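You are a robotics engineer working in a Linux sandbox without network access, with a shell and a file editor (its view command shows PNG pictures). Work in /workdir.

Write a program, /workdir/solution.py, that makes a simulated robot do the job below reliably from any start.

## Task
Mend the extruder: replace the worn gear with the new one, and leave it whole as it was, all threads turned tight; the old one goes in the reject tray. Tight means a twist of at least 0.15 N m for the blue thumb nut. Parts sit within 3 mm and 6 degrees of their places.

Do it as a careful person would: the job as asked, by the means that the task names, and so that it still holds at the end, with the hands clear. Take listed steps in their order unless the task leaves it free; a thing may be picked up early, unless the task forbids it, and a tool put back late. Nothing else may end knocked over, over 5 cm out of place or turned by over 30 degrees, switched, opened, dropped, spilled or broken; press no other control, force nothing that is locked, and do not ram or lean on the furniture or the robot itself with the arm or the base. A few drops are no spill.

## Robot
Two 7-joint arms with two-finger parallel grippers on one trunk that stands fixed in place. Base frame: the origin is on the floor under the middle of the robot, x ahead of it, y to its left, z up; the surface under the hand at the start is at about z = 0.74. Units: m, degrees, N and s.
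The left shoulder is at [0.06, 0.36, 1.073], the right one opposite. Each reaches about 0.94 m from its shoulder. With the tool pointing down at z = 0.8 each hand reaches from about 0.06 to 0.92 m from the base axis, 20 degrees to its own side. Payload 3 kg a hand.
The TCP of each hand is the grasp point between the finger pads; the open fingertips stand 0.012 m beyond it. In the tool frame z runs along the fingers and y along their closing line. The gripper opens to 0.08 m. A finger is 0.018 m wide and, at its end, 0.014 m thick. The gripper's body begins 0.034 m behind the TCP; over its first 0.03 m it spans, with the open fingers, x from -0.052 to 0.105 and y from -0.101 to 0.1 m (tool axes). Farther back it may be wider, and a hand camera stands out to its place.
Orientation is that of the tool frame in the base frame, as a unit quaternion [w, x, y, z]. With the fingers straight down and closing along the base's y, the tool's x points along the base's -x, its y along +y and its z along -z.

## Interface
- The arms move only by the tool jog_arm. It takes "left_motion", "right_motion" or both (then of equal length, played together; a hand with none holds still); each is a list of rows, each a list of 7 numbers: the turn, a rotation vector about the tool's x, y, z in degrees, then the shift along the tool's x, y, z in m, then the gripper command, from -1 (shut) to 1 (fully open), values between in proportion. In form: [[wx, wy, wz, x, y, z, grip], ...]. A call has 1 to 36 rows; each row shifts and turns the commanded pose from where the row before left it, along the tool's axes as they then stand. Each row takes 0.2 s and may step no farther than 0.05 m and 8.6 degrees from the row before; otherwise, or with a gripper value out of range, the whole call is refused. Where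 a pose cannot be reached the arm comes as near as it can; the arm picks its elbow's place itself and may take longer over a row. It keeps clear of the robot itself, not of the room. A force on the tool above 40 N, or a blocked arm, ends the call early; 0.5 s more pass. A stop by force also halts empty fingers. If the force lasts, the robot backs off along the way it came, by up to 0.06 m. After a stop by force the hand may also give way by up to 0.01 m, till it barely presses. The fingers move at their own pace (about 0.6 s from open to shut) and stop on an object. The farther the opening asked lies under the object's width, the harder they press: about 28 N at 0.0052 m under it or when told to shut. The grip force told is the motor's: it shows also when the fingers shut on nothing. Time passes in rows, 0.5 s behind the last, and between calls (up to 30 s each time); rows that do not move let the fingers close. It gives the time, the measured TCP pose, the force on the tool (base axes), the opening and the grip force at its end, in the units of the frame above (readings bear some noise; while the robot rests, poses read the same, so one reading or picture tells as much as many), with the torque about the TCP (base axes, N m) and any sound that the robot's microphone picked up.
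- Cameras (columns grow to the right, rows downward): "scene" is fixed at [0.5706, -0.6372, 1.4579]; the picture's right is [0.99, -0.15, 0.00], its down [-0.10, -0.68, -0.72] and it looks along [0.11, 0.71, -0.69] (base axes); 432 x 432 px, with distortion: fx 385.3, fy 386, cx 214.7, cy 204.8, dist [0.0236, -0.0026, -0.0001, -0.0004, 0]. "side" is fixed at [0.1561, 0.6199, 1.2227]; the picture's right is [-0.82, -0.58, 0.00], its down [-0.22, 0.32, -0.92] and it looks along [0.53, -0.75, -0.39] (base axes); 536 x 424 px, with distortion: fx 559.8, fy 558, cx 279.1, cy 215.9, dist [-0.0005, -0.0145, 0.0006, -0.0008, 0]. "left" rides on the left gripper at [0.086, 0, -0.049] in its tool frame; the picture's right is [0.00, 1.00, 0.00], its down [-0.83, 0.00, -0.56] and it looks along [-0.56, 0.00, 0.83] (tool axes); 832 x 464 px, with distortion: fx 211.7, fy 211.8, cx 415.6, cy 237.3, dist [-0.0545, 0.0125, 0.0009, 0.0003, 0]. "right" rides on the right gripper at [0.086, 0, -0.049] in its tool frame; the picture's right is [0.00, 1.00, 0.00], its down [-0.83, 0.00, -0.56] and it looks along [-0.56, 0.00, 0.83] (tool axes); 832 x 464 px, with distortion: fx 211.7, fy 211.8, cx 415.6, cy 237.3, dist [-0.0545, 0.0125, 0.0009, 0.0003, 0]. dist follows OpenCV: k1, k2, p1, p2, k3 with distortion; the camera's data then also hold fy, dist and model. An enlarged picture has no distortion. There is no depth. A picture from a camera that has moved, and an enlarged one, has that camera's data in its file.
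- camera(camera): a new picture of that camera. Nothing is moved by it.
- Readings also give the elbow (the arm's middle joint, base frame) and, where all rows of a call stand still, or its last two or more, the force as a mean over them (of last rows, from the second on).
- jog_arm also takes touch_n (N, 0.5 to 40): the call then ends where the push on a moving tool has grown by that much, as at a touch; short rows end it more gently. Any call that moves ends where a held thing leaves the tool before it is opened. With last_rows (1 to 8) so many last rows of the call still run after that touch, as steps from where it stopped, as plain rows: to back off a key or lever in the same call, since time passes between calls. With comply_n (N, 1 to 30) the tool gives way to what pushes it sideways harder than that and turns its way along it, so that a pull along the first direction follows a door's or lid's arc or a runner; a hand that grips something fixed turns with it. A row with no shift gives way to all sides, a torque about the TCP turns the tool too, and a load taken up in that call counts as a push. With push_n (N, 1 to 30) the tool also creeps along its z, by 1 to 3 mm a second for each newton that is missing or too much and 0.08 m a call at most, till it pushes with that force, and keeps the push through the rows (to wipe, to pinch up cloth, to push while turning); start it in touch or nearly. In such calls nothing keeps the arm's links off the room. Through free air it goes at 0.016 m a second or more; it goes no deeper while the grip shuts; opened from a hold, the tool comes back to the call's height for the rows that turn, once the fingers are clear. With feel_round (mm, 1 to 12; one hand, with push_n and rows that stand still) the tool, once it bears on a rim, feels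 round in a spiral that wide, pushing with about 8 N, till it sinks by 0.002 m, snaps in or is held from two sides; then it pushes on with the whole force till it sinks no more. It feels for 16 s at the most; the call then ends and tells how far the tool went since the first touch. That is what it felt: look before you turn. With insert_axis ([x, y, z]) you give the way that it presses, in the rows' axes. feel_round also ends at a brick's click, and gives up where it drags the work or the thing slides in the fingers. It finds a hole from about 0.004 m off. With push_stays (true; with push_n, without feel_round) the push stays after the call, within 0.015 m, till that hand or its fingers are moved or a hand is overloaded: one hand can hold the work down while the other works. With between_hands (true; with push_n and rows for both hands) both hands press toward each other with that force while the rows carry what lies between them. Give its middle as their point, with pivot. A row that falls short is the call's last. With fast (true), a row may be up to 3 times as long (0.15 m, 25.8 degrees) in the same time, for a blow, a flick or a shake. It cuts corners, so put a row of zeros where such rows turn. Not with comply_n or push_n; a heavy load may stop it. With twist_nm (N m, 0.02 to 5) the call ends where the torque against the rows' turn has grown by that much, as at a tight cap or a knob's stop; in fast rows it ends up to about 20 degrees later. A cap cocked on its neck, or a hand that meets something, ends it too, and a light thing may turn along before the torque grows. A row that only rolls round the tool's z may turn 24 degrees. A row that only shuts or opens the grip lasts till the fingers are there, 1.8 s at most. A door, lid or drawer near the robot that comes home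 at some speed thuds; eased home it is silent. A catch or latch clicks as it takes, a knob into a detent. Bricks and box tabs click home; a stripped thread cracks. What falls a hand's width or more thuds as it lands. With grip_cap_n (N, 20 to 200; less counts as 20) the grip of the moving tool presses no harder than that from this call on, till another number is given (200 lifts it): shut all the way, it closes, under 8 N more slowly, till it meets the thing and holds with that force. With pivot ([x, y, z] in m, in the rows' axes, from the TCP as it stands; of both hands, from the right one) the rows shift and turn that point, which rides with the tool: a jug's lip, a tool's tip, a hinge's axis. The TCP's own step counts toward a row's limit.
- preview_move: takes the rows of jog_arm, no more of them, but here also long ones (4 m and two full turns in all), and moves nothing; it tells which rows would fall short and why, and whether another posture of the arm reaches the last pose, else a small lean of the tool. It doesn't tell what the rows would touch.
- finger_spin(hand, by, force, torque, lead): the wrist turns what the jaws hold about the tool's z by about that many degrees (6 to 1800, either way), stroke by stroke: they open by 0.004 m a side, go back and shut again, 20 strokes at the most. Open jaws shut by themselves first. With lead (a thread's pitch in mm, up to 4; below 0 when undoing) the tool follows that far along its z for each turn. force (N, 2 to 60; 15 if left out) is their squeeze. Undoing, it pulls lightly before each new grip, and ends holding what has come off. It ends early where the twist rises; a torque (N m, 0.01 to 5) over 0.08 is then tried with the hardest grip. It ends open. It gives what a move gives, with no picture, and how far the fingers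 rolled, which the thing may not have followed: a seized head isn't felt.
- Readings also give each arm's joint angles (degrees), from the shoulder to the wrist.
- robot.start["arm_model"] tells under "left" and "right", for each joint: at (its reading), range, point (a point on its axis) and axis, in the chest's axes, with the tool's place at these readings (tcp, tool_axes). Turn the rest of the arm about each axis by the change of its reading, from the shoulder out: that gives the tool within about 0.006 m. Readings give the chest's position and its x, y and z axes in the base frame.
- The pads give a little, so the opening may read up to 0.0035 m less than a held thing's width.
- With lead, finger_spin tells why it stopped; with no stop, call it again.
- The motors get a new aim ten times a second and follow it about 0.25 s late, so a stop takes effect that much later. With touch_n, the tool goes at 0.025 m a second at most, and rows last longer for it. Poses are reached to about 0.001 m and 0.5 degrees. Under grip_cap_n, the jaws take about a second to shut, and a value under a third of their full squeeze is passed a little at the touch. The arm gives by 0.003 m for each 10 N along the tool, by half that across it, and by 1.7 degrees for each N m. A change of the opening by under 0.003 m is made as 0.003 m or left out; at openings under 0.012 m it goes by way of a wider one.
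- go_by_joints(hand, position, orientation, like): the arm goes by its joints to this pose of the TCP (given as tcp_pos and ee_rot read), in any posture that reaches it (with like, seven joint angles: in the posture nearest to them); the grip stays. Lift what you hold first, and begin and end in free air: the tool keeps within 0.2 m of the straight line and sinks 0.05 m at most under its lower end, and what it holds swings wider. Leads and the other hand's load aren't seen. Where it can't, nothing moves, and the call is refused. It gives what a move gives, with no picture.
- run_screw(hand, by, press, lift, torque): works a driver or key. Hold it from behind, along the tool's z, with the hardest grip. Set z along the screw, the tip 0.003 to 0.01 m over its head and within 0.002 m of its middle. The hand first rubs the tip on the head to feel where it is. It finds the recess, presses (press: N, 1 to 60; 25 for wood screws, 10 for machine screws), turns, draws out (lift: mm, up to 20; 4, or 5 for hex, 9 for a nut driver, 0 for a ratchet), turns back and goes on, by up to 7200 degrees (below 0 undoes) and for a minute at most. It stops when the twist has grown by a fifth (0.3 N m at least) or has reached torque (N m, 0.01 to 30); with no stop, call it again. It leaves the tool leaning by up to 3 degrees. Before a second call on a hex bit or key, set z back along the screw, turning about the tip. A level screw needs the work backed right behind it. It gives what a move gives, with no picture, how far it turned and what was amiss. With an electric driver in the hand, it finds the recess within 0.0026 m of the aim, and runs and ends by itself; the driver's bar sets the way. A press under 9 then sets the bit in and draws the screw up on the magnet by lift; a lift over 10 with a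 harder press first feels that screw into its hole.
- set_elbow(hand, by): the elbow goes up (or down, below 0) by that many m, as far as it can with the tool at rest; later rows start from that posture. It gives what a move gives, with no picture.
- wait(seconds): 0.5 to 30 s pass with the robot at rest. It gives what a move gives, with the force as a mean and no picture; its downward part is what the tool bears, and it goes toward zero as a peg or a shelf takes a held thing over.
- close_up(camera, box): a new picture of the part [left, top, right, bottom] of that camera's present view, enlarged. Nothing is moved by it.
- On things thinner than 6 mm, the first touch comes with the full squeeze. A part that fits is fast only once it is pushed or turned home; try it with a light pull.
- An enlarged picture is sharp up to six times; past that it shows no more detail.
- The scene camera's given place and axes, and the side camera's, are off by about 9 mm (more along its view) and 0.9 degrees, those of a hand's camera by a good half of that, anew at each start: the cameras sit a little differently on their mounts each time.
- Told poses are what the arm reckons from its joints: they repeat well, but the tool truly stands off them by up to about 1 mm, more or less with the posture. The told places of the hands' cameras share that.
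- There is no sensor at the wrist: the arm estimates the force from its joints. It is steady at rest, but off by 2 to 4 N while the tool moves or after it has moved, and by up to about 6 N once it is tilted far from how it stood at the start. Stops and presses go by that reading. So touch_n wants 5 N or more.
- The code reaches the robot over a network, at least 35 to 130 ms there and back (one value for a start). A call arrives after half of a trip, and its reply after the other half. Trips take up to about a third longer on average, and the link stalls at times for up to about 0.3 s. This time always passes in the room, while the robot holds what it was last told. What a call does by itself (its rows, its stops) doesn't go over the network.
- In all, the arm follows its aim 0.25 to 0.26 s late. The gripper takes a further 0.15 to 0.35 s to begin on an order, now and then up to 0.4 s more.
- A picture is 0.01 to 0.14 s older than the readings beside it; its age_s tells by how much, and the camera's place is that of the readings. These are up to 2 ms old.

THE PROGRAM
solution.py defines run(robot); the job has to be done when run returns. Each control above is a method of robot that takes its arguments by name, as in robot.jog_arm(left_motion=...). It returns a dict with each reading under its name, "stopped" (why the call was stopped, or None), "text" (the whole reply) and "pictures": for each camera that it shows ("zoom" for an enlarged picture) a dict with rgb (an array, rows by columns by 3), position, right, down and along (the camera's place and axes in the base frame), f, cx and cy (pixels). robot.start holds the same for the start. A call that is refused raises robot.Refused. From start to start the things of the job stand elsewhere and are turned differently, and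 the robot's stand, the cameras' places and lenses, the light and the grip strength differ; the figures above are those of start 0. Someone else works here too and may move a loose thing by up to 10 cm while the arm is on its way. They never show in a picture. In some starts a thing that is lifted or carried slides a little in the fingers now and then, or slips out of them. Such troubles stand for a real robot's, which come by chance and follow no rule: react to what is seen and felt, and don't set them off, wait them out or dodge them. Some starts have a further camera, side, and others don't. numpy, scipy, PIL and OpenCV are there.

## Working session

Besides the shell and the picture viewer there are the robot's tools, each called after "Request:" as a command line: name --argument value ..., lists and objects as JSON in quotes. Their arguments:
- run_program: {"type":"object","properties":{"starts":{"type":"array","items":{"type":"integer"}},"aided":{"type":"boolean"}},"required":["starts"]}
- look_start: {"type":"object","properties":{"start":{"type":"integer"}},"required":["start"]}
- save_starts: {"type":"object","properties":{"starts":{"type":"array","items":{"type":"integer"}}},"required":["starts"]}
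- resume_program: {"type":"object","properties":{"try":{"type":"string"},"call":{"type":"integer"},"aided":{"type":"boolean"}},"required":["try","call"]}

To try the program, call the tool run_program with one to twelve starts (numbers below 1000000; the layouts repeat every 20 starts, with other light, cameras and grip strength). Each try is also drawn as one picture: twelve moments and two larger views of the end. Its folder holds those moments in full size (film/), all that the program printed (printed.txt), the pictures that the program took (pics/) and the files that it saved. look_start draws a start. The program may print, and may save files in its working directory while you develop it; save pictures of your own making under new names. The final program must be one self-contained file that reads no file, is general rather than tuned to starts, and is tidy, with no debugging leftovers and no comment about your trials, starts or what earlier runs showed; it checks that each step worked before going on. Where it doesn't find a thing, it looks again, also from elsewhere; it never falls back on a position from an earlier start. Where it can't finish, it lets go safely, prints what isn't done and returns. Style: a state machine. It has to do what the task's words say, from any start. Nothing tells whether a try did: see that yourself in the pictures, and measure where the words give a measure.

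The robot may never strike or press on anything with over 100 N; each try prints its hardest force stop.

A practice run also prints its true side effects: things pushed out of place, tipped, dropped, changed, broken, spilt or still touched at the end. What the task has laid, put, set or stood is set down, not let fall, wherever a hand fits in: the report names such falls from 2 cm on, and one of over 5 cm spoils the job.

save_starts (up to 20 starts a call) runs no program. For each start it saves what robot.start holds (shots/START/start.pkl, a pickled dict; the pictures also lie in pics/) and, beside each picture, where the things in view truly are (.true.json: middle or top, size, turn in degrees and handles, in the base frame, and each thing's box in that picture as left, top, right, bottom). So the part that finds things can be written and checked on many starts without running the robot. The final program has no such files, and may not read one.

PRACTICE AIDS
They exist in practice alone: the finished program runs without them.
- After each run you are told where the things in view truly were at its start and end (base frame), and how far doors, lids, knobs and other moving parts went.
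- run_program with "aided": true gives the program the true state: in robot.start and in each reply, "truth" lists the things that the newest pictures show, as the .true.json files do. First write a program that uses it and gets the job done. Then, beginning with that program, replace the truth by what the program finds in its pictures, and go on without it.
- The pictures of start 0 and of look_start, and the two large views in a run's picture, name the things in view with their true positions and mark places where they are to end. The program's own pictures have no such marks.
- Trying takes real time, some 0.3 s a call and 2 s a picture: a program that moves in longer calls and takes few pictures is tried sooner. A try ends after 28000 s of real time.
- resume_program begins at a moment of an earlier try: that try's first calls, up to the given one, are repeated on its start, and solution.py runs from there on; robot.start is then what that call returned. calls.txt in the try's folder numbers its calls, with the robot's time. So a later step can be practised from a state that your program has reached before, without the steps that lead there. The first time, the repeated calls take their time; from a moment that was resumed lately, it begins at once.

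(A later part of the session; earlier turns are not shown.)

```bash
cd /workdir && sed -n 1,400p src/4_job.py
```

```text
# ---------------------------------------------------------------- the job

class State(Enum):
    SURVEY = auto()    # find the extruder, the board, the tray and the new gear
    NEXT = auto()      # choose the next move and the hand for it
    TAKE_OFF = auto()  # take a part off the extruder
    PICK_UP = auto()   # take up a loose part
    SEARCH = auto()    # look for a part that is not where it was
    PARK = auto()      # set the held part down on the board
    REJECT = auto()    # set the held part down in the tray
    FIT = auto()       # put the held part on its pin and make it fast
    RECOVER = auto()   # get clear after a mishap
    INSPECT = auto()   # look the finished work over
    LEAVE = auto()     # let go and take the hands away
    END = auto()


CARRYING = 0.127  # the height over the board of the lowest point of a travelling hand and its load
VIEWING, OVERVIEW, RESTING = 0.155, 0.21, 0.35  # heights of the TCP over the board
HOVER = 0.045  # the hand stops this far over a grip to look

LEAD = 1 * MM / 360  # of the studs' thread, for each degree
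FLUTE = 30
STROKE = 240
STROKE_YAWS = (-190, 50)
TIGHT = 0.15
ATTEMPTS = 10
# The support from which an outline counts as seen: where seeing is hard, as a rule, and among look-alike edges.
FAIR, GOOD, SURE = 0.45, 0.6, 0.73


class Job:
    def __init__(self, robot):
        self.robot = robot
        self.bench = bench = Bench()
        self.left = Hand(robot, 'left', (-200, 70), -90, (0, -90, 90))
        self.right = Hand(robot, 'right', (-170, 100), 90, (0, -60, -120))
        self.hand = self.left
        over_gear = bench.fitted[1:]
        self.moves = [(part, State.PARK) for part in reversed(over_gear)] + [(bench.worn_gear, State.REJECT)]
        self.moves += [(part, State.FIT) for part in [bench.new_gear] + over_gear]
        self.attempts = 0
        self.failed_holds, self.moved_aside = [], []
        self.problem = None

    @property
    def part(self):
        return self.moves[0][0]

    @property
    def goal(self):
        return self.moves[0][1]

    def run(self):
        handlers = {state: getattr(self, state.name.lower()) for state in State if state is not State.END}
        state = State.SURVEY
        while state is not State.END:
            try:
                state = handlers[state]()
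            except Mishap as mishap:
                print(f'{state.name}: {mishap}')
                self.problem, self.attempts = mishap, self.attempts + 1
                state = State.RECOVER if self.attempts < ATTEMPTS else State.LEAVE
            except GiveUp as reason:
                self.problem, state = reason, State.LEAVE

    # ------------------------------------------------------------ states

    def survey(self):
        bench, hand = self.bench, self.left
        self.rest(self.right)
        for x, y in ((0.54, 0.05), (0.44, 0.05), (0.54, 0.25), (0.54, -0.1)):
            self.travel(upright((x, y, bench.level + RESTING), 0))
            view = hand.look()
            if self.recognise_extruder(view):
                break
        else:
            raise GiveUp('the extruder was not found')
        self.find_board(view)
        self.find_tray(view, bench.board.pose, 0.36)
        bench.new_gear.local = pose((0, 0.2, 0)) @ bench.extruder.pose  # where the search for it begins
        self.look_for(bench.new_gear)
        self.scan_board()
        return State.NEXT

    def next(self):
        if not self.moves:
            return State.INSPECT
        hand = self.right if self.goal is State.REJECT else self.left
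        if hand is not self.hand:
            self.rest(self.hand)
            self.hand = hand
        if hand.contorted:
            self.rest(hand)
            hand.straighten()
        if not hand.calibrated and not self.calibrate():
            raise Mishap(f'the {hand.side} camera does not show the extruder')
        if not self.part.known:
            return State.SEARCH
        if self.goal is State.REJECT and self.bench.is_in_tray(self.part) and self.attempts > ATTEMPTS / 2:
            print(f'NEXT: the {self.part.name} is left as it lies in the tray')
            return self.finish_move()
        return State.TAKE_OFF if self.part.carrier is self.bench.extruder else State.PICK_UP

    def take_off(self):
        part, hand = self.part, self.hand
        self.travel(self.station(), part.clear_opening)
        self.find_extruder()
        if not self.see_on_pin(part):
            part.lose()
            raise Mishap(f'the {part.name} is not on the extruder')
        hold = raised(self.aligned(part.pose, part), part.hold)
        self.travel(self.above(hold))
        self.close_on(part, hold)
        if part.fixing == 'thread':
            self.unscrew(part)
        elif part.fixing == 'push fit':
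            self.pull_off(part)
        self.take(part)
        self.lift()
        return self.goal

    def pick_up(self):
        part, hand = self.part, self.hand
        hold = self.plan_grip(part)
        if self.make_way(part, hold):
            return State.NEXT
        try:
            for looks in range(4):
                if hold is None:
                    raise Mishap(f'the {part.name} lies where the hand does not fit')
                hover = backed(hold, HOVER)
                if looks and hand.is_at(hover, 0.015, 10):
                    break
                self.travel(self.above(hover), part.clear_opening)
                hand.approach(hover)
                if not self.see_loose(part):
                    raise Mishap(f'the {part.name} is not where it was')
                hold = self.plan_grip(part)
            else:
                raise Mishap(f'the {part.name} does not stay put')
            self.close_on(part, hold)
        except Mishap:
            self.failed_holds += [] if hold is None else [hold]
            part.lose()
            raise
        self.take(part)
        self.back_off()
        self.lift()
        return self.use_of_load()

    def search(self):
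        self.look_for(self.part)
        return State.NEXT

    def park(self):
        part, hand, bench = self.part, self.hand, self.bench
        self.check_grip(part)
        for _ in range(5):
            hold = bench.parking_pose(part, hand, self.failed_holds)
            if hold is None:
                self.scan_board()
                continue
            try:
                if self.has_room(part, hold):
                    self.set_down(part, hold)
                    break
            except Mishap:
                self.failed_holds += [hold] if hand.load else []
                raise
        else:
            raise Mishap(f'there is no bare place for the {part.name}')
        if tilt(part.pose) > 15:
            raise Mishap(f'the {part.name} does not stand upright yet')
        return self.finish_move() if self.goal is State.PARK else State.NEXT

    def reject(self):
        part, hand, bench = self.part, self.hand, self.bench
        self.check_grip(part)
        last = bench.tray.pose if bench.tray.known else pose((0, -0.2, 0)) @ bench.extruder.pose
        for offset in ((0, 0), (0, -0.08), (-0.08, 0), (0, 0.1)):
            self.travel(upright(last[:3, 3] + [*offset, OVERVIEW], hand.home_yaw))
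            if self.find_tray(hand.look(), last, 0.15):
                break
        else:
            raise GiveUp('the tray was not found')
        middle = bench.tray.pose
        hold = part.release_pose(part.local, middle[:3, 3] + [0, 0, TRAY_FLOOR], hand.home_yaw, 0)
        self.travel(self.above(hold))
        hand.approach(raised(hold, HOVER + 0.015))
        if not self.find_tray(hand.look(), middle, 0) or apart(bench.tray.pose, middle) > 0.01:
            raise Mishap('the tray is not where it was')
        self.set_down(part, hold)
        if not bench.is_in_tray(part):
            raise Mishap(f'the {part.name} is not in the tray')
        return self.finish_move()

    def fit(self):
        part, hand, bench = self.part, self.hand, self.bench
        self.travel(self.station() if part.round else pose((-0.06, 0, 0)) @ self.above(self.station()))
        self.find_extruder()
        if not self.check_grip(part) or not part.sits_well():
            print(f'FIT: the {part.name} sits badly in the fingers and is taken up anew')
            self.attempts += 1
            return State.PARK if self.attempts < ATTEMPTS else State.LEAVE
        self.travel(self.above(self.hold_on_pin(part, 0)))
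        start = self.hold_on_pin(part, part.entry + 3 * MM)
        hand.approach(start)
        hand.reach(start)
        if part.fixing == 'thread':
            self.start_thread(part)
            self.tighten(part)
        else:
            self.slide_on(part)
        if part.fixing == 'push fit':
            self.press_home(part)
        self.let_go(part, bench.extruder)
        self.travel(self.station())
        self.find_extruder()
        if not self.see_on_pin(part) or not self.is_seated(part):
            raise Mishap(f'the {part.name} is not in its place')
        return self.finish_move()

    def recover(self):
        hand = self.hand
        if hand.load:
            self.lift()
            return State.PARK if self.goal is State.FIT and self.attempts % 2 == 0 else self.use_of_load()
        hand.grip(max(hand.asked, hand.opening + 0.012))
        self.back_off()
        self.rise(self.bench.level + VIEWING)
        self.robot.wait(seconds=1)
        return State.NEXT if self.bench.board.known else State.SURVEY

    def inspect(self):
        bench = self.bench
        self.travel(self.station(), Hand.WIDE_OPEN)
        self.find_extruder()
        for part in (bench.cover, *bench.nuts, bench.wheel):
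            if not self.see_on_pin(part) or not self.is_seated(part):
                raise GiveUp(f'the {part.name} is not in its place')
        self.problem = None
        return State.LEAVE

    def leave(self):
        for hand in (self.hand, self.left, self.right):
            self.hand = hand
            try:
                if hand.load:
                    self.put_away(hand.load)
                hand.grip(max(hand.asked, hand.opening + 0.012))
                self.rest(hand)
            except Mishap as mishap:
                print(f'LEAVE: {mishap}')
        if self.problem is None:
            print('Done: the new gear is in, the extruder is whole and the worn gear is in the reject tray.')
        else:
            left = ', '.join(f'{goal.name.lower()} the {part.name}' for part, goal in self.moves)
            print(f'Not done: {self.problem}. Still to do: {left or "mend that"}.')
        return State.END

    def finish_move(self):
        self.moves.pop(0)
        self.attempts, self.failed_holds = 0, []
        return State.NEXT

    def use_of_load(self):
        """A part that is held at a slant has to be stood up before it is fitted."""
        return State.PARK if self.goal is State.FIT and tilt(self.part.local) > 10 else self.goal

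    # ------------------------------------------------------------ getting about

    def above(self, at):
        """The same pose of the hand at the height for carrying."""
        bottom, load = hand_bulk(Hand.WIDE_OPEN).bottom(at), self.hand.load
        if load:
            bottom = min(bottom, load.shape.bottom(at @ load.local))
        return raised(at, self.bench.level + CARRYING - bottom)

    def station(self, turn=0):
        """The pose over the shaft from which the hand sees the whole extruder."""
        at = self.bench.extruder.pose
        return upright(at[:3, 3] + [0, 0, VIEWING], wrap(heading(at), self.hand.home_yaw, 180) + turn)

    def aligned(self, at, part):
        """The upright pose that the part's outline shares with this one and that is nearest to its usual one."""
        usual = heading(self.station()) + heading(part.seat)
        return upright(at[:3, 3], wrap(heading(at), usual, part.period))

    def hold_on_pin(self, part, height):
        """The hand's pose that puts the held part this far over its seat."""
        seat = self.aligned(self.bench.extruder.pose @ part.seat, part)
        local = part.local if part.fixing != 'thread' else pose(part.local[:3, 3])
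        return raised(seat, height) @ inverse(local)

    def rise(self, height):
        hand = self.hand
        if hand.position[2] < height - 3 * MM:
            hand.go(raised(hand.pose, height - hand.position[2]), 0.012)

    def back_off(self):
        """A hand that leans low down leaves along its fingers."""
        hand = self.hand
        if tilt(hand.pose) > 5 and hand.position[2] < self.bench.level + CARRYING:
            hand.feel(backed(hand.pose, HOVER), 9)

    def travel(self, target, opening=None):
        """Go to a high pose without passing under it or under the height for carrying."""
        hand = self.hand
        self.rise(min(target[2, 3], self.above(hand.pose)[2, 3]))
        if opening and not hand.load:
            hand.asked = opening
        hand.go(target)

    def rest(self, hand):
        working, self.hand = self.hand, hand
        height = self.bench.level + RESTING
        with suppress(OutOfReach):
            self.rise(height - 0.1)
        self.travel(upright((0.45, -0.4 * np.sign(hand.home_yaw), height), heading(hand.pose)))
        self.hand = working

    def hover_over(self, point, height, ahead, turn):
        """Have a point below the hand and so far ahead of it, as nearly as the arm and the board's far edge allow."""
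        hand, bench = self.hand, self.bench
        at = hand.within_reach(upright((*point[:2], bench.level + height), hand.home_yaw + turn) @ pose((-ahead, 0, 0)))
        self.travel(pose((-bench.overhang(at), 0, 0)) @ at, Hand.WIDE_OPEN)

    def look_down_on(self, point, turn=0):
        self.hover_over(point, OVERVIEW, -0.02, turn)
        return self.hand.look(point + square(0.12, 0.12), 0)

    # ------------------------------------------------------------ seeing

    def recognise_extruder(self, view):
        """Look for the wheel, then for the rest of the extruder under it, and confirm that from close by."""
        bench = self.bench
        ahead = pose((*(view.hand_pose[:2, 3] + [0.08, 0]), bench.level + bench.wheel.seat[2, 3]))
        guesses = [search(view, bench.assembly_members(),
                          [upright((*wheel[:2, 3], bench.level), yaw) for yaw in range(-180, 0, 10)],
                          square(6 * MM, 3 * MM), 4 * MM)[0]
                   for _, wheel in search_around(view, WHEEL, [ahead], 0.3, 3 * MM)[:5]]
        score, guess = max(guesses, key=lambda item: item[0])
        if score < 0.5:
            return False
        bench.extruder.put(guess)
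        bench.extruder.known = self.calibrate()
        return bench.extruder.known

    def calibrate(self):
        """Find the camera's true place on the hand from the fingers and from the extruder seen from three sides."""
        hand, bench = self.hand, self.bench
        members = bench.assembly_members()
        self.travel(self.station(), Hand.WIDE_OPEN)
        own = hand.look(apply(hand.pose, hand_outline(0.08).points), 0.02)
        around = steps(16 * MM, 2 * MM)
        _, fingers = search(own, own.fingers, [own.hand_pose], grid(around, around, around), 2 * MM)[0]
        hand.mount = inverse(fingers) @ own.camera
        views = [hand.look(bench.extruder.corners(), 0.025)]
        starts = [bench.extruder.pose @ upright((0, 0, z), yaw) for z in steps(0.015, 0.005) for yaw in steps(9, 3)]
        bench.extruder.put(search(views[0], members, starts, square(0.021, 3 * MM), 3 * MM)[0][1])

        def layout(x):
            mount, at = nudged(hand.mount, x[:6]), nudged(bench.extruder.pose, x[6:])
            placed = [(shape, at @ local) for shape, local in members]
            return [own.arrange(own.fingers, own.hand_pose, [], own.hand_pose @ mount)] + [
                view.arrange(*item, [p for p in placed if p is not item], view.hand_pose @ mount)
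                for view in views for item in placed]

        for turn in hand.turns:
            if turn:
                self.travel(self.station(turn))
                views.append(hand.look(bench.extruder.corners()))
            x, supports = adjust(layout, [4 * MM] * 3 + [0.7] * 3 + [4 * MM] * 3 + [0, 0, 3], 3.5 * MM)
            hand.mount = nudged(hand.mount, x[:6])
            bench.extruder.put(nudged(bench.extruder.pose, x[6:]))
        hand.calibrated = min(supports[0], np.mean(supports[1:])) > GOOD
        return hand.calibrated

    def find_board(self, view):
        bench = self.bench
        starts = [bench.extruder.pose @ upright((0, 0, 0), yaw) for yaw in steps(9, 1.5)]
        _, guess = search(view, BOARD_OUTLINE, starts, square(0.1, 4 * MM), 4 * MM)[0]
        bench.board.put(refine([view], BOARD_OUTLINE, guess, bench.placed(), [5 * MM, 5 * MM, 0, 0, 0, 2], 6 * MM)[0])

    def scan_board(self):
        """Note where there is room to set parts down."""
        for y in (0.28, 0.18):
            self.bench.note_clutter(self.look_down_on(self.bench.extruder.position + [0, y, 0]))

    def find_tray(self, view, near, radius):
        bench = self.bench
        starts = [upright((*near[:2, 3], bench.level), yaw) for yaw in range(0, 180, 12)]
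        others = bench.placed(bench.tray, *[part for part in bench.parts if bench.is_in_tray(part)])
        guesses = [at for _, at in search_around(view, TRAY_OUTLINE, starts, radius, 5 * MM)
                   if EXTRUDER.distance(apply(inverse(bench.extruder.pose), at[None, :3, 3]))[0] > 0.03]
        fits = [refine([view], TRAY_OUTLINE, at, others, [5 * MM, 5 * MM, 0, 0, 0, 10], 6 * MM) for at in guesses[:4]]
        at, support = max(fits, key=lambda item: item[1], default=(None, 0))
```

```bash
cd /workdir && sed -n 400,760p src/4_job.py
```

```text
        at, support = max(fits, key=lambda item: item[1], default=(None, 0))
        if support > FAIR:
            bench.tray.put(at)
        return support > FAIR

    def find_extruder(self):
        """Bring the extruder's pose up to date: it stands loose on the board."""
        hand, bench = self.hand, self.bench
        extruder, others = bench.extruder, bench.placed(*bench.assembly())
        for shift, turn in ((0.005, 4), (0.03, 24), (0.12, 24)):
            view = hand.look(extruder.corners(), shift)
            pitch = min(shift / 4, 4 * MM)
            starts = [extruder.pose @ upright((0, 0, 0), yaw) for yaw in steps(turn, 2 if turn < 10 else 4)]
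            _, guess = search(view, bench.assembly_members(), starts, square(shift, pitch), pitch, others)[0]
            on_it = [(part.shape, guess @ part.local) for part in bench.assembly()[1:]]
            at, support = refine([view], EXTRUDER, guess, others + on_it, [2 * MM, 2 * MM, 0.3 * MM, 0, 0, 2])
            if support > GOOD:
                extruder.put(at)
                return
        raise Mishap('the extruder is not where it was')

    def see_on_pin(self, part):
        """Whether the part is on its pin, at whatever height; if so, note where."""
        bench = self.bench
        seat, others = bench.extruder.pose @ part.seat, bench.placed(part)
        starts = [raised(seat, z) for z in np.arange(-1 * MM, part.entry + 1 * MM, 1 * MM)]
        view = self.hand.look(np.concatenate([apply(at, part.shape.corners) for at in (seat, starts[-1])]), 0.005)
        _, guess = search(view, part.shape, starts, np.zeros((1, 3)), 1.5 * MM, others)[0]
        spread = [0.4 * MM, 0.4 * MM, 2 * MM, 1, 1, 0 if part.round else 1]
        at, support = max((refine([view], part.shape, start, others, spread, 1.5 * MM) for start in (seat, guess)),
                          key=lambda fit: fit[1])
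        if support > SURE:
            part.put(at, bench.extruder)
        return support > SURE

    def is_seated(self, part):
        return apart(part.local, part.seat) < (1.8 if part.round else 2.5) * MM and tilt(part.local) < 3

    def see_loose(self, part):
        """Whether a loose part is still about where it was; if so, note where, and what is round it."""
        bench = self.bench
        view = self.hand.look(part.corners(), 0.022)
        others, play = bench.placed(part), 2 * part.has_heading(part.pose)
        starts = [turned(part.pose, (0, 0, yaw)) for yaw in steps(3 * play, 2)]
        _, guess = search(view, part.shape, starts, square(0.012, 1.2 * MM), 1.2 * MM, others)[0]
        at, support = refine([view], part.shape, guess, others, [2 * MM, 2 * MM, 0.3 * MM, 0, 0, play])
        found = support > (GOOD if tilt(at) < 15 else FAIR)
        if found:
            part.put(at)
            bench.note_clutter(view)
        return found

    def look_for(self, part):
        """Look for a part on its pin if it last was near that, and all over the bench; then from other sides."""
        bench = self.bench
        for turn in self.hand.turns:
            if np.linalg.norm((part.position - bench.extruder.position)[:2]) < 0.08:
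                self.travel(self.station(turn), Hand.WIDE_OPEN)
                self.find_extruder()
                if self.see_on_pin(part):
                    return
            for place in bench.places_to_search(part):
                with suppress(OutOfReach):
                    if any(self.size_up(part, at, turn) for at in self.spot(part, place, turn)):
                        return
        raise GiveUp(f'the {part.name} was not found')

    def spot(self, part, place, turn):
        """The few poses round a place, and at its level, at which something looks like the part."""
        view, guesses = self.look_down_on(place, turn), []
        starts = [part.resting(pose(place) @ way, place[2]) for way in part.ways_to_lie(on_edge=not part.flat)]
        for score, at in search_around(view, part.shape, starts, 0.12, 2.5 * MM):
            if score < FAIR or len(guesses) == 3:
                break
            if all(apart(at, other) > 0.015 for other in guesses) and not part.is_off_colour(view, at) \
                    and self.bench.could_lie(part, raised(at, 8 * MM)):
                guesses.append(at)
        return guesses

    def size_up(self, part, guess, turn=0):
        """Whether a loose part is near a pose, seen from above and at a slant; if so, note just how it lies."""
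        bench, views = self.bench, []
        for ahead in (-0.06, 0.07):
            self.hover_over(guess[:3, 3], VIEWING, ahead, turn)
            views.append(self.hand.look(apply(guess, part.shape.corners), 0.025))
        at, support = bench.locate(views, part, guess[:3, 3])
        if support < GOOD:
            return False
        part.put(at)
        for other in bench.loose(part):
            if gap(part.shape, at, other.shape, other.pose) < 0.01 and not self.see_loose(other):
                other.lose()
        bench.note_clutter(views[0])
        return True

    def has_room(self, part, hold):
        """Bring the held part over the place for setting it down, and tell whether that is still bare."""
        hand, bench = self.hand, self.bench
        corners = apply(hold @ part.local, part.shape.corners)
        if part.round:
            self.travel(self.above(hold))
            hand.approach(raised(hold, HOVER))
            bench.note_clutter(hand.look(corners, 0.045))
        else:
            self.travel(pose((-0.085, 0, 0)) @ self.above(hold))  # from here the part does not hide its place
            bench.note_clutter(hand.look(corners, 0.045))
            self.travel(self.above(hold))
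        needed = bench.footprint(part, hold @ part.local, hold, 3 * MM)
        return bench.bare[needed].all() and bench.clearance(part, hold) > 3 * MM

    def check_grip(self, part):
        """Whether the part can be made out in the fingers; if so, note how it sits there."""
        hand = self.hand
        view = hand.look(part.corners(), 0.008)
        starts = [leaned(part.pose, angle) for angle in steps(18, 3)]
        spread = [2 * MM, 0.3 * MM, 1.5 * MM, 0.7, 3, 0 if part.round else 1]
        at, support = refine([view], part.shape, part.pose, [], spread, 1.5 * MM, hand.pose)
        for way in ((0.55, 0, 0.85), (0, 0, 1), (1, 0, 0)):  # across the line of sight, down, sideways
            shifts = np.outer(steps(9 * MM, 0.5 * MM), hand.pose[:3, :3] @ way)
            _, guess = search(view, part.shape, starts, shifts, 1 * MM)[0]
            slid, slid_support = refine([view], part.shape, guess, [], spread, 1.5 * MM, hand.pose)
            if slid_support > support + 0.1:
                at, support = slid, slid_support
        if support > FAIR:
            part.put(at, hand)
        return support > FAIR

    # ------------------------------------------------------------ handling

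    def plan_grip(self, part):
        """The least awkward way to hold a loose part that keeps the hand clear of other things, if there is one."""
        bench = self.bench
        options = [(makeshift + self.awkwardness(part, hold), hold) for hold, makeshift in part.ways_to_hold()
                   if self.hand.can_turn_to(heading(hold))]
        least, best = np.inf, None
        for cost, hold in sorted(options, key=lambda option: option[0]):
            if cost >= least:
                break
            if gap(part.room, hold, BOARD, bench.board.pose) < 0 or bench.clearance(part, hold) < 0.8 * MM:
                continue
            cost += 4e4 * max(0, 0.005 - bench.clearance(part, raised(hold, 3 * MM)))
            cost += 30 * min(bench.cluttered[bench.under(part.room, hold, 0.002)].sum(), 10)
            if cost < least:
                least, best = cost, hold
        return best

    def make_way(self, part, hold):
        """Where a part is hard to take, plan first to move a loose one beside it. Tells whether it came to that."""
        bench = self.bench
        askew = not part.round and abs(part.pose[2, 1]) > 0.2  # the fingers would squeeze it onto its edge
        if hold is None or askew or len(self.failed_holds) > 1:
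            gaps = {other: gap(part.shape, part.pose, other.shape, other.pose) for other in bench.loose(part)
                    if self.moved_aside.count(other) < 2 and not bench.is_in_tray(other)}
            for other in sorted(gaps, key=gaps.get):
                if gaps[other] < 0.03 and self.plan_grip(other) is not None:
                    print(f'PICK_UP: the {other.name} is in the way and is moved first')
                    self.moves.insert(0, (other, State.PARK))
                    self.moved_aside.append(other)
                    self.attempts, self.failed_holds = 0, []
                    return True
        return False

    def awkwardness(self, part, hold):
        """What speaks against a hold, counted in degrees of turn from the usual one."""
        turn = wrap(heading(hold) - heading(self.station()) - heading(part.seat))
        local = part.in_fingers(hold)
        slant_left = 0 if self.goal is State.REJECT else tilt(pose(turn=(0, righting_lean(local), 0)) @ local)
        failures = sum(is_near(hold, failed, 0.015, 10) for failed in self.failed_holds)
        overhang = max(0, self.bench.overhang(hold) - 0.025)
        return abs(turn) + 20 * tilt(hold) + 40 * slant_left + 500 * failures + 1e4 * overhang

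    def close_on(self, part, hold):
        hand = self.hand
        over = backed(hold, 0.02 + part.entry * (part.carrier is self.bench.extruder) * 0.5)
        hand.approach(over)
        hand.reach(over, 0.6 * MM)
        hand.approach(hold)
        hand.reach(hold, 0.5 * MM)
        hand.close_on(part)

    def take(self, part):
        """From now on the part rides with the hand."""
        hand = self.hand
        part.carrier, part.local, hand.load = hand, part.in_fingers(hand.pose), part

    def lift(self):
        """Lift the held part to the height for carrying, without dragging along what it may hang on."""
        hand, high = self.hand, self.above(self.hand.pose)
        if hand.position[2] < high[2, 3] - 3 * MM and hand.feel(high, 9):
            part = hand.load
            self.let_go(part, None)
            part.lose()
            raise Mishap(f'the {part.name} is stuck')

    def let_go(self, part, carrier):
        hand = self.hand
        if hand.load:
            part.put(part.pose, carrier)
        hand.load = None
        hand.grip(part.clear_opening)

    def set_down(self, part, hold):
        """Lower the part till it stands, let go, and see that it stays there.

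        A part that the hand can't bring upright is let go just over the surface, to tip over onto a steady face.
        """
        hand = self.hand
        stands = tilt(hold @ part.local) < 5 and part.shape.bottom(hold @ part.local) < part.room.bottom(hold) + 2 * MM
        hand.approach(raised(hold, 12 * MM))
        if not hand.feel(raised(hold, (-8 if stands else 2) * MM), 5, hand.CREEP) and stands:
            raise Mishap(f'the {part.name} did not come to stand')
        self.let_go(part, None)
        part.put(self.bench.settled(part, part.pose))
        self.rise(hold[2, 3] + HOVER)
        if not (stands and self.see_loose(part) or self.size_up(part, part.pose)):
            part.lose()
            raise Mishap(f'the {part.name} is not where it was set down')

    def put_away(self, part):
        """Set the held part down on a bare place or, for want of one, on whatever is under it."""
        hand = self.hand
        hold = self.bench.parking_pose(part, hand)
        if hold is not None:
            self.lift()
            self.travel(self.above(hold))
        hand.feel(raised(hand.pose, TABLE - hand.position[2]), 6, hand.CREEP)
        self.let_go(part, None)

    def height_over_seat(self, part):
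        return part.pose[2, 3] - (self.bench.extruder.pose @ part.seat)[2, 3]

    def comes_up(self, distance):
        """Pull lightly. Tells whether the hand follows; if it does not, ease off again."""
        hand = self.hand
        before = hand.position[2]
        hand.shift(distance)
        if hand.position[2] - before > 0.6 * distance:
            return True
        hand.shift(-distance)
        return False

    def pull_off(self, part):
        hand = self.hand
        before = hand.position[2]
        hand.shift(0.014)
        if hand.position[2] - before < 0.011:
            raise Mishap(f'the {part.name} does not come off')
        part.put(raised(part.pose, hand.position[2] - before), self.bench.extruder)

    def regrip_nut(self, part, yaw):
        """Open, turn back to a yaw with the TCP over the nut, and shut again."""
        hand = self.hand
        hand.asked = part.width + 0.011
        hand.play([hand.row()] + hand.rolling(yaw - hand.yaw))
        hand.reach(upright(raised(part.pose, part.hold)[:3, 3], yaw), 1 * MM, 1.5)
        hand.close_on(part)

    def turn_nut(self, part, angle, **options):
        """Turn the held nut along its thread. Tells whether the twist stopped it."""
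        hand, before = self.hand, self.hand.yaw
        height = self.height_over_seat(part)
        climb = np.clip(height + angle * LEAD, 0, part.entry) - height
        stopped = hand.play(hand.rolling(angle, climb), **options)
        part.put(raised(part.pose, climb * (hand.yaw - before) / angle), self.bench.extruder)
        if not hand.holds(part):
            raise Mishap(f'the fingers slipped off the {part.name}')
        return stopped

    def unscrew(self, part):
        first = wrap(heading(self.station()), STROKE_YAWS[0], FLUTE)
        for _ in range(13):
            self.regrip_nut(part, first)
            self.turn_nut(part, STROKE)
            if self.height_over_seat(part) > part.entry - 1.5 * MM and self.comes_up(3 * MM):
                part.put(raised(part.pose, 3 * MM), self.bench.extruder)
                return
        raise Mishap(f'the {part.name} does not come off')

    def slide_on(self, part):
        """Lower the part over its pin, feeling round for the hole where it bears on the pin's top."""
        hand = self.hand
        slow = 10 * MM if part.fixing else 5 * MM
        for tries_left in (2, 1, 0):
            height = self.height_over_seat(part)
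            if height < slow + 1 * MM or not hand.feel(raised(hand.pose, slow - height)):
                hand.feel(raised(hand.pose, -5 * MM - self.height_over_seat(part)), 6, hand.CREEP)
            if self.height_over_seat(part) < 7.5 * MM:
                return
            if tries_left:
                down = -(hand.pose @ TOOL)[2, :3]
                hand.play([hand.row()] * 4, push_n=10, feel_round=4, insert_axis=[float(v) for v in down])
        raise Mishap(f'the {part.name} does not go on its pin')

    def press_home(self, part):
        hand = self.hand
        snapped = False
        for _ in range(10):
            hand.shift(-2 * MM)
            snapped = snapped or hand.heard('snap')
            if hand.push > 30 or snapped and hand.push > 18:
                break
        for _ in range(10):
            if hand.push < 3:
                break
            hand.shift(2 * MM)
        hand.load = None
        part.put(self.bench.extruder.pose @ part.seat, self.bench.extruder)
        if self.comes_up(2.5 * MM):
            self.take(part)
            raise Mishap(f'the {part.name} does not hold')

    def start_thread(self, part):
        """Set the nut on its stud, turn it a little, and try with a pull that the thread has caught."""
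        hand, extruder = self.hand, self.bench.extruder
        touched = hand.feel(raised(hand.pose, -10 * MM), 5, hand.CREEP)
        if not touched or abs(self.height_over_seat(part) - part.entry) > 2.5 * MM:
            raise Mishap(f'the {part.name} does not sit on its stud')
        hand.play(hand.rolling(-STROKE / 2, -STROKE / 2 * LEAD, (*part.local[:2, 3], 0)))
        if self.comes_up(4.5 * MM):
            raise Mishap(f'the thread of the {part.name} did not catch')
        hand.load = None
        part.put(raised(extruder.pose @ part.seat, part.entry - STROKE / 2 * LEAD), extruder)

    def tighten(self, part):
        """Run the nut down in long strokes, then turn it on in small steps till the twist has risen.

        Single readings of the twist are rough, so their mean is compared with that of the freely running nut.
        """
        hand = self.hand
        first = wrap(heading(self.station()), STROKE_YAWS[1], FLUTE)
        free = [hand.twist]
        for _ in range(12):
            self.regrip_nut(part, first)
            stroke = min(STROKE, FLUTE * (int(self.height_over_seat(part) / LEAD / FLUTE) - 3))
            if stroke > 0 and not self.turn_nut(part, -stroke, twist_nm=0.35):
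                free.append(hand.twist)
                continue
            twists = []
            while hand.yaw > first - STROKE:
                self.turn_nut(part, -4)
                (free if stroke <= 0 and self.height_over_seat(part) > 50 * LEAD else twists).append(hand.twist)
                if len(twists) >= 10 and np.mean(twists[-10:]) - np.mean(free) >= TIGHT:
                    return
        raise Mishap(f'the {part.name} does not come tight')


def run(robot):
    Job(robot).run()
```

```bash
cd /workdir && ls runs | tail -30; cat ev.sh; cat lg.sh; cat tl.py; cat src/x_drop3.py; cat src/9_debug.py
```

```text
019_start42
019_start43
019_start44
019_start45
019_start46
019_start47
019_start48
019_start49
019_start50
019_start51
020_start1
020_start10
020_start11
020_start13
020_start15
020_start17
020_start18
020_start2
020_start3
020_start5
020_start7
020_start9
021_start1
021_start10
021_start13
021_start17
021_start18
021_start3
021_start5
021_start9
#!/bin/bash
# ev.sh run from [n]: events (state results) after a call number
awk -v a=$2 '/^#/{n=substr($1,2)+0} n>=a && (/^!!/ || /^  > (size_up True|see_loose|check_grip|see_on_pin True)/){print n,$0}' /workdir/runs/*$1/log.txt | sed -e 's/  */ /g' -e 's/ known.*truth/ truth/' | cut -c1-165 | head -${3:-10}
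#!/bin/bash
# lg.sh run from to : log lines between call numbers
awk -v a=$2 -v b=$3 '/^#/{n=substr($1,2)+0} n>=a&&n<=b' /workdir/runs/*$1/log.txt | sed -e 's/_run_code\///' -e 's/  */ /g' -e 's/(the readings.*//' -e 's/the force on the tool changed by as much as was asked.*/TOUCH/' -e 's/the torque.*/TWIST/' | cut -c1-${4:-175}
# tl.py run from to name : per call: hand pose (lean), opening, truth of a part
from rp import *
import sys
run,a,b,name=sys.argv[1],int(sys.argv[2]),int(sys.argv[3]),sys.argv[4]
L=calls(run); T={int(l.split()[0][1:]):l.split() for l in open(rdir(run)+'/log.txt') if l[0]=='#'}
for n in range(a,min(b+1,len(L))):
    r=L[n][2]; w=T[n][2] if T[n][1].endswith('s') and T[n][1][0].isdigit() else T[n][1]
    h='right' if 'right_motion' in L[n][1] else 'left'
    s=f'{n} {w[-28:]:28}'
    if h+'_tcp_pos' in r:
        m=np.eye(4); m[:3,:3]=Rotation.from_quat(np.roll(r[h+'_ee_rot'],-1)).as_matrix(); m=m@TOOL; y,l=split(m)
        s+=f" {np.round(np.array(r[h+'_tcp_pos'])*1e3,1)} y{y:.0f} l{l[1]:.0f} op{r[h+'_opening']*1e3:.1f} F{np.round(r[h+'_wrist_force'])} {'STOP' if r['stopped'] else ''}"
    print(s,[(t['centre'],t['tilt']) for t in r.get('truth',[]) if name in t['name']])


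# ======== staged drops, followed by the program's own recovery
_rng = None
_done = set()
def _staged(inner, p_drop):
    def state(self):
        global _rng
        hand, part, bench = self.hand, self.hand.load, self.bench
        if _rng is None: _rng = np.random.default_rng(int(self.robot.start['left_tcp_pos'][0] * 1e4) + _SEED)
        key = (id(part), self.goal)
        if key in _done: return inner(self)
        _done.add(key)
        if _rng.random() > p_drop: return inner(self)
        side = np.sign(-hand.home_yaw); E = bench.extruder.position
        plain = _rng.random() < _PLAIN
        if plain:
            at = self.above(upright(E + [_rng.uniform(-0.03, 0.03), side * _rng.uniform(0.0, 0.22), 0], hand.home_yaw + heading(part.seat)))
            self.travel(at); lean = 0
        else:
            lean = _rng.uniform(60, 100) if part.round else _rng.uniform(0, 40)
            spot = E + [_rng.uniform(-0.07, 0.05), side * _rng.uniform(0.14, 0.28), 0]
            high = upright(spot + [0, 0, 0.25], hand.home_yaw)
            self.travel(high)
            at = leaned(high, -lean); hand.go(at)
            hand.feel(raised(at, bench.level + 0.03 - hand_bulk(0.08).bottom(at)))
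        hand.load = None; part.lose()
        hand.grip(part.width + 0.02)
        self.robot.wait(seconds=1.5)
        if not plain: hand.go(at); hand.go(high)
        _note('!! STAGED', part.name, 'lean', round(lean))
        print(f'drop {part.name[:9]} #{self.robot.n} lean {lean:.0f}')
        raise Mishap('.')
    return state
_SEED, _PLAIN = 3, 0.3
Job.park, Job.reject, Job.fit = _staged(Job.park, 0.5), _staged(Job.reject, 0.8), _staged(Job.fit, 0.3)


# ======== development recorder (not part of the final program)
import pickle as _pickle, sys as _sys, traceback as _tb
_LOG = []
_TXT = open('log.txt', 'w')


def _note(*a):
    _TXT.write(' '.join(str(x) for x in a) + '\n'); _TXT.flush()


class _Recorder:
    def __init__(s, robot):
        s._r, s.start, s.Refused, s.n, s.truth, s.t = robot, robot.start, robot.Refused, 0, robot.start.get('truth'), 0
        _LOG.append(('start', {}, s._strip(robot.start)))

    def _strip(s, r):
        d = dict(r)
        d['pictures'] = {k: {kk: (cv2.imencode('.png', vv)[1] if kk == 'rgb' else vv) for kk, vv in v.items()} for k, v in r.get('pictures', {}).items()}
        return d

    def __getattr__(s, name):
        def call(**k):
            s.n += 1
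            r = getattr(s._r, name)(**k)
            s.truth = r.get('truth', s.truth); s.t = r.get('time_s', s.t)
            _LOG.append((name, k, s._strip(r)))
            who = [f.name for f in _tb.extract_stack()[:-1] if f.name not in ('run', 'play', 'call', '<module>', 'wrapped')][-3:]
            h = 'left' if 'left_motion' in k or k.get('camera', k.get('hand')) == 'left' else 'right'
            if h + '_tcp_pos' in r:
                q = np.array(r[h + '_ee_rot']); m = np.eye(4); m[:3, :3] = Rotation.from_quat(np.roll(q, -1)).as_matrix()
                heard = [l for l in r['text'].split('\n') if l.startswith('heard') or 'fell short' in l or 'hardest' in l and r['stopped'] and 'limit' in r['stopped']]
                _note(f'#{s.n} {s.t:.0f}s', '/'.join(who), h[0], np.round(np.array(r[h + '_tcp_pos']) * 1e3, 1).tolist(), 'y%.1f' % heading(m @ TOOL), 'j7', r[h + '_joint angles'][6],
                      'F', r[h + '_wrist_force'], 'Mz', r[h + '_moment'][2], 'op', r[h + '_opening'], r[h + '_finger_force'], (r['stopped'] or '').split(':', 1)[-1][:60], *heard)
            else:
                _note(f'#{s.n}', '/'.join(who), name, k.get('box'))
            return r
        return call


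_TN = {'worn gear': 'worn gear', 'new gear': 'new gear', 'bearing': 'ball bearing', 'cover': 'extruder cover', 'thumb nut': 'blue thumb nut',
       'feed wheel': 'feed wheel', 'extruder': 'extruder body', 'tray': 'reject tray'}


def _err(job, thing):
    c = [t for t in job.robot.truth or [] if t['name'] == _TN[thing.name]]
    if not c or not thing.known:
        return f'{thing.name} at {np.round(thing.pose[:3, 3] * 1e3, 1)} known {thing.known} truth {[(t["centre"], t["tilt"]) for t in c]}'
    t = min(c, key=lambda t: np.linalg.norm(np.array(t['centre']) - thing.pose[:3, 3]))
    e = (thing.pose[:3, 3] - np.array(t['centre'])) * 1e3
    if thing.name in ('extruder', 'tray'):
        e[2] = (thing.pose[2, 3] - 0.748) * 1e3
    return f'{thing.name} err {np.round(e, 1)} yaw {heading(thing.pose):.1f}/{t["yaw"]} tilt {tilt(thing.pose):.1f}/{t["tilt"]} at {t["centre"]}'


_SNAPS = []


def _things(j):
    b = j.bench
    return [b.extruder, b.tray, b.board] + b.parts


def _snap(j):
    T = _things(j); H = [j.left, j.right]; A = T + H
    ix = lambda o: None if o is None else [i for i, a in enumerate(A) if a is o][0]
    plain = lambda o: {k: v for k, v in vars(o).items() if k not in ('shape', 'carrier', 'robot', 'load', 'reading', 'cells', 'bare', 'cluttered') and isinstance(v, (np.ndarray, int, float, bool, str, tuple, np.floating, np.bool_))}
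    import copy
    return copy.deepcopy(dict(things=[(ix(t.carrier), plain(t)) for t in T],
                hands=[(ix(h.load), {k: v for k, v in h.reading.items() if k not in ('pictures', 'truth', 'arm_model')}, plain(h)) for h in H],
                hand=ix(j.hand), moves=[(ix(p), g.name) for p, g in j.moves], job=plain(j), bench=plain(j.bench),
                bare=np.packbits(j.bench.bare), cluttered=np.packbits(j.bench.cluttered)))


def _restore(j, s):
    T = _things(j); H = [j.left, j.right]; A = T + H
    ob = lambda i: None if i is None else A[i]
    for t, (c, d) in zip(T, s['things']):
        t.carrier = ob(c); t.local = d['local'].copy(); t.known = d['known']
        for k, v in d.items():
            if k not in ('width', 'height', 'hold', 'pin_top', 'seat', 'period', 'round', 'clear_opening', 'entry', 'local'): setattr(t, k, v)
    for h, (l, r, d) in zip(H, s['hands']):
        h.load, h.reading = ob(l), r
        for k, v in d.items():
            if k not in ('yaws', 'home_yaw', 'turns'): setattr(h, k, v.copy() if isinstance(v, np.ndarray) else v)
    j.hand = ob(s['hand']); j.moves = [(ob(p), State[g]) for p, g in s['moves']]
    vars(j).update(s['job']); vars(j.bench).update(s['bench'])
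    n = j.bench.bare.size
    j.bench.bare = np.unpackbits(s['bare'])[:n].reshape(j.bench.bare.shape).astype(bool)
    j.bench.cluttered = np.unpackbits(s['cluttered'])[:n].reshape(j.bench.bare.shape).astype(bool)


def _wrap(name, show):
    inner = getattr(Job, name)
    def wrapped(self, *a, **k):
        T = _things(self)
        _SNAPS.append((self.robot.n, name, [[i for i, t in enumerate(T) if t is x][0] for x in a if isinstance(x, Thing)], _snap(self)))
        if show is None:
            _note('==', name, self.moves[0][0].name if self.moves else '', 'attempts', self.attempts)
        try:
            out = inner(self, *a, **k)
        except (Mishap, GiveUp) as e:
            _note('!!', name, type(e).__name__, e)
            raise
        if show:
            _note('  >', name, out, show(self, *a))
        return out
    setattr(Job, name, wrapped)


for _s in State:
    if _s not in (State.END, State.NEXT):
        _wrap(_s.name.lower(), None)
_wrap('find_extruder', lambda j, *a: _err(j, j.bench.extruder))
_wrap('calibrate', lambda j, *a: _err(j, j.bench.extruder) + f' mount {np.round(j.hand.mount[:3, 3] * 1e3, 1)}')
_wrap('find_tray', lambda j, *a: _err(j, j.bench.tray))
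_wrap('see_on_pin', lambda j, p: _err(j, p) + f' seat {np.round((p.local[:3, 3] - p.seat[:3, 3]) * 1e3, 1)}')
_wrap('see_loose', lambda j, p: _err(j, p))
_wrap('size_up', lambda j, p, *a: _err(j, p))
_wrap('check_grip', lambda j, p: _err(j, p) + f' local {np.round(p.local[:3, 3] * 1e3 + [0, 0, p.hold * 1e3], 1)} {np.round(turn_of(p.local), 1)}')
_adjust = adjust


def adjust(*a):
    x, s = _adjust(*a)
    _note('     sup', np.round(s, 2).tolist())
    return x, s


def run(robot):
    rec = _Recorder(robot)
    try:
        Job(rec).run()
    except Exception:
        _note(_tb.format_exc()); print(_tb.format_exc()[-700:])
    finally:
        _note('END', [(t['name'], t.get('centre'), t.get('yaw'), t.get('tilt')) for t in rec.truth or []])
        _pickle.dump(_LOG, open('calls.pkl', 'wb')); _pickle.dump(_SNAPS, open('snaps.pkl', 'wb'))
```

```bash
cd /workdir && ./ev.sh 021_start13 0 80
```

```text
16 > size_up True new gear err [-0.3 -0.6 -0.4] yaw -1.7/123.0 tilt 0.0/0 at [0.664, 0.392, 0.756]
23 > see_on_pin True feed wheel err [-0.5 -0.5 -0.1] yaw -74.9/-90.0 tilt 0.1/0 at [0.635, 0.15, 0.848] seat [-0. 0.3 -0. ]
34 > check_grip True feed wheel err [-0.5 0.4 -0.3] yaw -74.7/-90.0 tilt 0.3/0 at [0.635, 0.15, 0.882] local [-0.3 -0. -0.2] [-0. 0.1 -0. ]
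42 > see_loose True feed wheel err [-0.4 -0.2 0. ] yaw -74.9/-90.0 tilt 0.0/0 at [0.624, 0.275, 0.755]
46 > see_on_pin True thumb nut err [ 0.2 0.1 -0.4] yaw -89.8/-90.0 tilt 0.2/0 at [0.635, 0.104, 0.841] seat [-0. 0.5 -0.4]
81 > check_grip True thumb nut err [-0.1 0.3 0.6] yaw 59.7/39.0 tilt 0.3/0 at [0.635, 0.104, 0.882] local [ 0.2 -0. 0.2] [ 0. -0. 0.]
89 > see_loose True thumb nut err [ 0.1 -0.6 -0.3] yaw -89.5/-110.0 tilt 0.0/0 at [0.54, 0.281, 0.755]
93 > see_on_pin True thumb nut err [0. 0.3 0.6] yaw -90.2/-90.0 tilt 0.1/0 at [0.635, 0.194, 0.841] seat [0.1 0.2 0.6]
140 > check_grip True thumb nut err [0. 0.4 0.6] yaw 59.8/-92.0 tilt 0.6/0 at [0.635, 0.193, 0.881] local [-0.4 -0. -0.7] [ 0. -0.6 0. ]
148 > see_loose True thumb nut err [-0. -0.5 -0. ] yaw -89.7/119.0 tilt 0.0/0 at [0.605, 0.312, 0.755]
152 > see_on_pin True cover err [-0.3 -0.1 -0.1] yaw -90.1/-90.0 tilt 0.0/0 at [0.635, 0.149, 0.83] seat [ 0.2 0. -0.1]
164 > check_grip True cover err [ 0.3 -0.1 0.1] yaw -90.1/-90.0 tilt 0.3/1 at [0.634, 0.149, 0.878] local [ 0.6 -0.1 -0.2] [-0.4 0.1 -0.1]
172 > see_loose True cover err [-0.7 -0.1 0.1] yaw -89.6/-90.0 tilt 0.0/0 at [0.6, 0.414, 0.752]
176 > see_on_pin True bearing err [-0.2 0.5 0.4] yaw -90.1/-91.0 tilt 0.1/0 at [0.635, 0.149, 0.821] seat [-0.1 -0.1 -0.1]
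188 !! STAGED bearing lean 0
200 > size_up True bearing err [-0.6 -0.1 7.7] yaw 128.6/113.0 tilt 90.0/180 at [0.614, 0.195, 0.76]
203 > see_loose False bearing err [-0.6 -0.1 7.7] yaw 128.6/113.0 tilt 90.0/180 at [0.614, 0.195, 0.76]
203 !! pick_up Mishap the bearing is not where it was
228 > size_up True bearing err [-0.8 0.2 7.5] yaw 125.5/113.0 tilt 90.0/180 at [0.614, 0.195, 0.76]
231 > see_loose False bearing err [-0.8 0.2 7.5] yaw 125.5/113.0 tilt 90.0/180 at [0.614, 0.195, 0.76]
231 !! pick_up Mishap the bearing is not where it was
256 > size_up True bearing err [-0.7 0.2 7.4] yaw 129.6/113.0 tilt 90.0/180 at [0.614, 0.195, 0.76]
259 > see_loose False bearing err [-0.7 0.2 7.4] yaw 129.6/113.0 tilt 90.0/180 at [0.614, 0.195, 0.76]
259 !! pick_up Mishap the bearing is not where it was
308 > size_up True bearing err [-0.4 -0.1 7.7] yaw 129.5/113.0 tilt 90.0/180 at [0.614, 0.195, 0.76]
311 > see_loose False bearing err [-0.4 -0.1 7.7] yaw 129.5/113.0 tilt 90.0/180 at [0.614, 0.195, 0.76]
311 !! pick_up Mishap the bearing is not where it was
339 > size_up True bearing err [ 0. -0.2 7.9] yaw 139.2/113.0 tilt 90.0/180 at [0.614, 0.195, 0.76]
342 > see_loose False bearing err [ 0. -0.2 7.9] yaw 139.2/113.0 tilt 90.0/180 at [0.614, 0.195, 0.76]
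342 !! pick_up Mishap the bearing is not where it was
367 > size_up True bearing err [-0.4 1.2 7.8] yaw 123.6/113.0 tilt 90.0/180 at [0.614, 0.195, 0.76]
370 > see_loose False bearing err [-0.4 1.2 7.8] yaw 123.6/113.0 tilt 90.0/180 at [0.614, 0.195, 0.76]
370 !! pick_up Mishap the bearing is not where it was
419 > size_up True bearing err [ 0.1 -0. 7.4] yaw 116.8/113.0 tilt 90.0/180 at [0.614, 0.195, 0.76]
422 > see_loose False bearing err [ 0.1 -0. 7.4] yaw 116.8/113.0 tilt 90.0/180 at [0.614, 0.195, 0.76]
422 !! pick_up Mishap the bearing is not where it was
443 > size_up True bearing err [-0.4 0.3 7.7] yaw 132.6/113.0 tilt 90.0/180 at [0.614, 0.195, 0.76]
446 > see_loose False bearing err [-0.4 0.3 7.7] yaw 132.6/113.0 tilt 90.0/180 at [0.614, 0.195, 0.76]
446 !! pick_up Mishap the bearing is not where it was
474 > size_up True bearing err [-0.5 -0.1 7.4] yaw 126.4/113.0 tilt 90.0/180 at [0.614, 0.195, 0.76]
477 > see_loose False bearing err [-0.5 -0.1 7.4] yaw 126.4/113.0 tilt 90.0/180 at [0.614, 0.195, 0.76]
477 !! pick_up Mishap the bearing is not where it was
```

```bash
cd /workdir && cat v11.py; ./lg.sh 021_start13 188 203; python3 v11.py 021_start13:196 2>&1 | tail -20
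```

```text
from v7 import *
W=[a.split(':') for a in sys.argv[1:]]; ims=[];tags=[]
for run in dict.fromkeys(w[0] for w in W):
  for r,n,j,part,V,g,t in cases(run):
    if [run,str(n)] not in W: continue
    at,s=j.bench.locate(V,part,g)
    print(run,n,part.name,'s %.2f tilt %.0f'%(s,tilt(at)),(at[:3,3]-j.bench.extruder.position)*1e3,'guess',np.round((g-j.bench.extruder.position)*1e3),t and (t['tilt'],(at[:3,3]-t['centre'])*1e3,(g-t['centre'])*1e3))
    for v in V:
        im=overlay(v,[(part.shape,at,j.bench.placed(part))],1,False); c=v.pixels(apply(inverse(v.camera),at[:3,3])).astype(int)
        h=int(0.03*v.f/np.linalg.norm(v.camera[:3,3]-at[:3,3])*(1 if part.round else 2.2)); im=np.pad(im,((h,h),(h,h),(0,0)))
        ims.append(cv2.resize(im[c[1]:c[1]+2*h,c[0]:c[0]+2*h][::-1,::-1],(220,220))); tags.append(f'{run[9:]} {n}')
sheet(ims,cols=4,tags=tags)
#188 333s _run_module_as_main/state r [450.3, -399.7, 1097.9] y0.0 j7 -2.7 F [0.3, -0.7, 0.1] Mz 0.11 op 0.08 0.0 
!! STAGED bearing lean 0
== recover bearing attempts 1
#189 334s recover/grip l [642.0, 206.1, 888.2] y-89.8 j7 -73.5 F [0.7, -0.8, 0.2] Mz -0.02 op 0.0538 0.1 
#190 335s recover/rise/go l [641.6, 205.9, 903.0] y-89.8 j7 -73.6 F [-1.7, -1.0, -0.4] Mz -0.18 op 0.0538 0.1 
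#191 336s _run_module_as_main/recover r [450.3, -399.7, 1097.9] y0.0 j7 -2.7 F [0.3, -0.8, 0.1] Mz 0.11 op 0.08 0.1 
== search bearing attempts 1
#192 338s look_for/travel/go l [635.1, 149.2, 903.1] y-90.3 j7 -67.9 F [0.3, -1.3, -1.2] Mz -0.02 op 0.0798 0.0 
#193 look_for/find_extruder/look close_up [348, 109, 487, 304]
 sup [0.99]
 > find_extruder None extruder err [-0.3 0.2 -0.1] yaw -90.1/-90.0 tilt 0.0/0 at [0.635, 0.149, 0.799]
#194 look_for/see_on_pin/look close_up [348, 211, 487, 288]
 sup [0.29]
 sup [0.37]
 > see_on_pin False bearing at [642. 205.8 878. ] known False truth [] seat [642. 205.8 804.5]
#195 339s hover_over/travel/go l [641.8, 187.1, 957.4] y-89.8 j7 -72.1 F [1.2, -0.8, -1.7] Mz -0.1 op 0.0798 0.1 
#196 spot/look_down_on/look close_up [286, 24, 554, 243]
#197 341s hover_over/travel/go l [599.7, 150.0, 903.0] y-89.8 j7 -66.5 F [0.8, 0.7, -0.5] Mz 0.13 op 0.0798 0.1 
#198 <genexpr>/size_up/look close_up [349, 83, 488, 172]
#199 342s hover_over/travel/go l [599.8, 281.0, 903.5] y-89.8 j7 -80.9 F [0.9, -3.2, 0.3] Mz 0.13 op 0.0798 0.0 
#200 <genexpr>/size_up/look close_up [347, 211, 486, 288]
 sup [0.42, 0.62]
 sup [0.51, 0.74]
 sup [0.47, 0.79]
 sup [0.43, 0.61]
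 sup [0.4, 0.63]
 sup [0.4, 0.63]
 sup [0.42, 0.61]
 sup [0.49, 0.48]
 sup [0.03, 0.22]
 sup [0.05, 0.16]
 sup [0.01, 0.13]
 sup [0.48, 0.29]
 sup [0.44, 0.23]
 sup [0.27, 0.24]
 sup [0.14, 0.17]
 sup [0.58, 0.37]
 sup [0.44, 0.51]
 sup [0.39, 0.55]
 sup [0.39, 0.57]
 sup [0.38, 0.38]
 sup [0.72, 0.82]
 sup [0.67, 0.79]
 sup [0.73, 0.72]
 sup [0.67, 0.62]
 sup [0.69, 0.7]
 sup [0.81, 0.69]
 sup [0.8, 0.74]
 sup [0.55, 0.57]
 sup [0.71, 0.86]
 sup [0.69, 0.72]
 sup [0.71, 0.61]
 sup [0.64, 0.62]
 sup [0.73, 0.85]
 sup [0.74, 0.88]
 sup [0.76, 0.85]
 sup [0.65, 0.6]
 sup [0.7, 0.74]
 sup [0.76, 0.68]
 sup [0.81, 0.69]
 sup [0.52, 0.57]
 sup [0.5]
 sup [0.77]
 sup [0.44]
 sup [0.63]
 sup [0.5]
 sup [0.52]
 sup [0.43]
 sup [0.54]
 sup [0.36]
 sup [0.39]
 sup [0.58]
 sup [0.62]
 sup [0.54]
 sup [0.57]
 sup [0.58]
 sup [0.63]
 sup [0.6]
 sup [0.64]
 sup [0.51]
 sup [0.61]
 > size_up True bearing err [-0.6 -0.1 7.7] yaw 128.6/113.0 tilt 90.0/180 at [0.614, 0.195, 0.76]
== pick_up bearing attempts 1
#201 348s pick_up/travel/go l [588.6, 209.7, 889.2] y-31.8 j7 -107.0 F [-1.1, -0.5, 0.4] Mz 0.13 op 0.0364 0.0 
#202 352s pick_up/approach/feel l [588.8, 209.4, 813.6] y-31.4 j7 -140.2 F [-0.6, 0.4, 1.4] Mz 0.07 op 0.0364 0.1 
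#203 pick_up/see_loose/look close_up [350, 202, 489, 311]
 sup [0.35]
 > see_loose False bearing err [-0.6 -0.1 7.7] yaw 128.6/113.0 tilt 90.0/180 at [0.614, 0.195, 0.76]
!! pick_up Mishap the bearing is not where it was
== recover bearing attempts 2
021_start13 196 bearing s 0.59 tilt 86 [-22.96  49.45  33.29] guess [-35.  61.   3.] None
```

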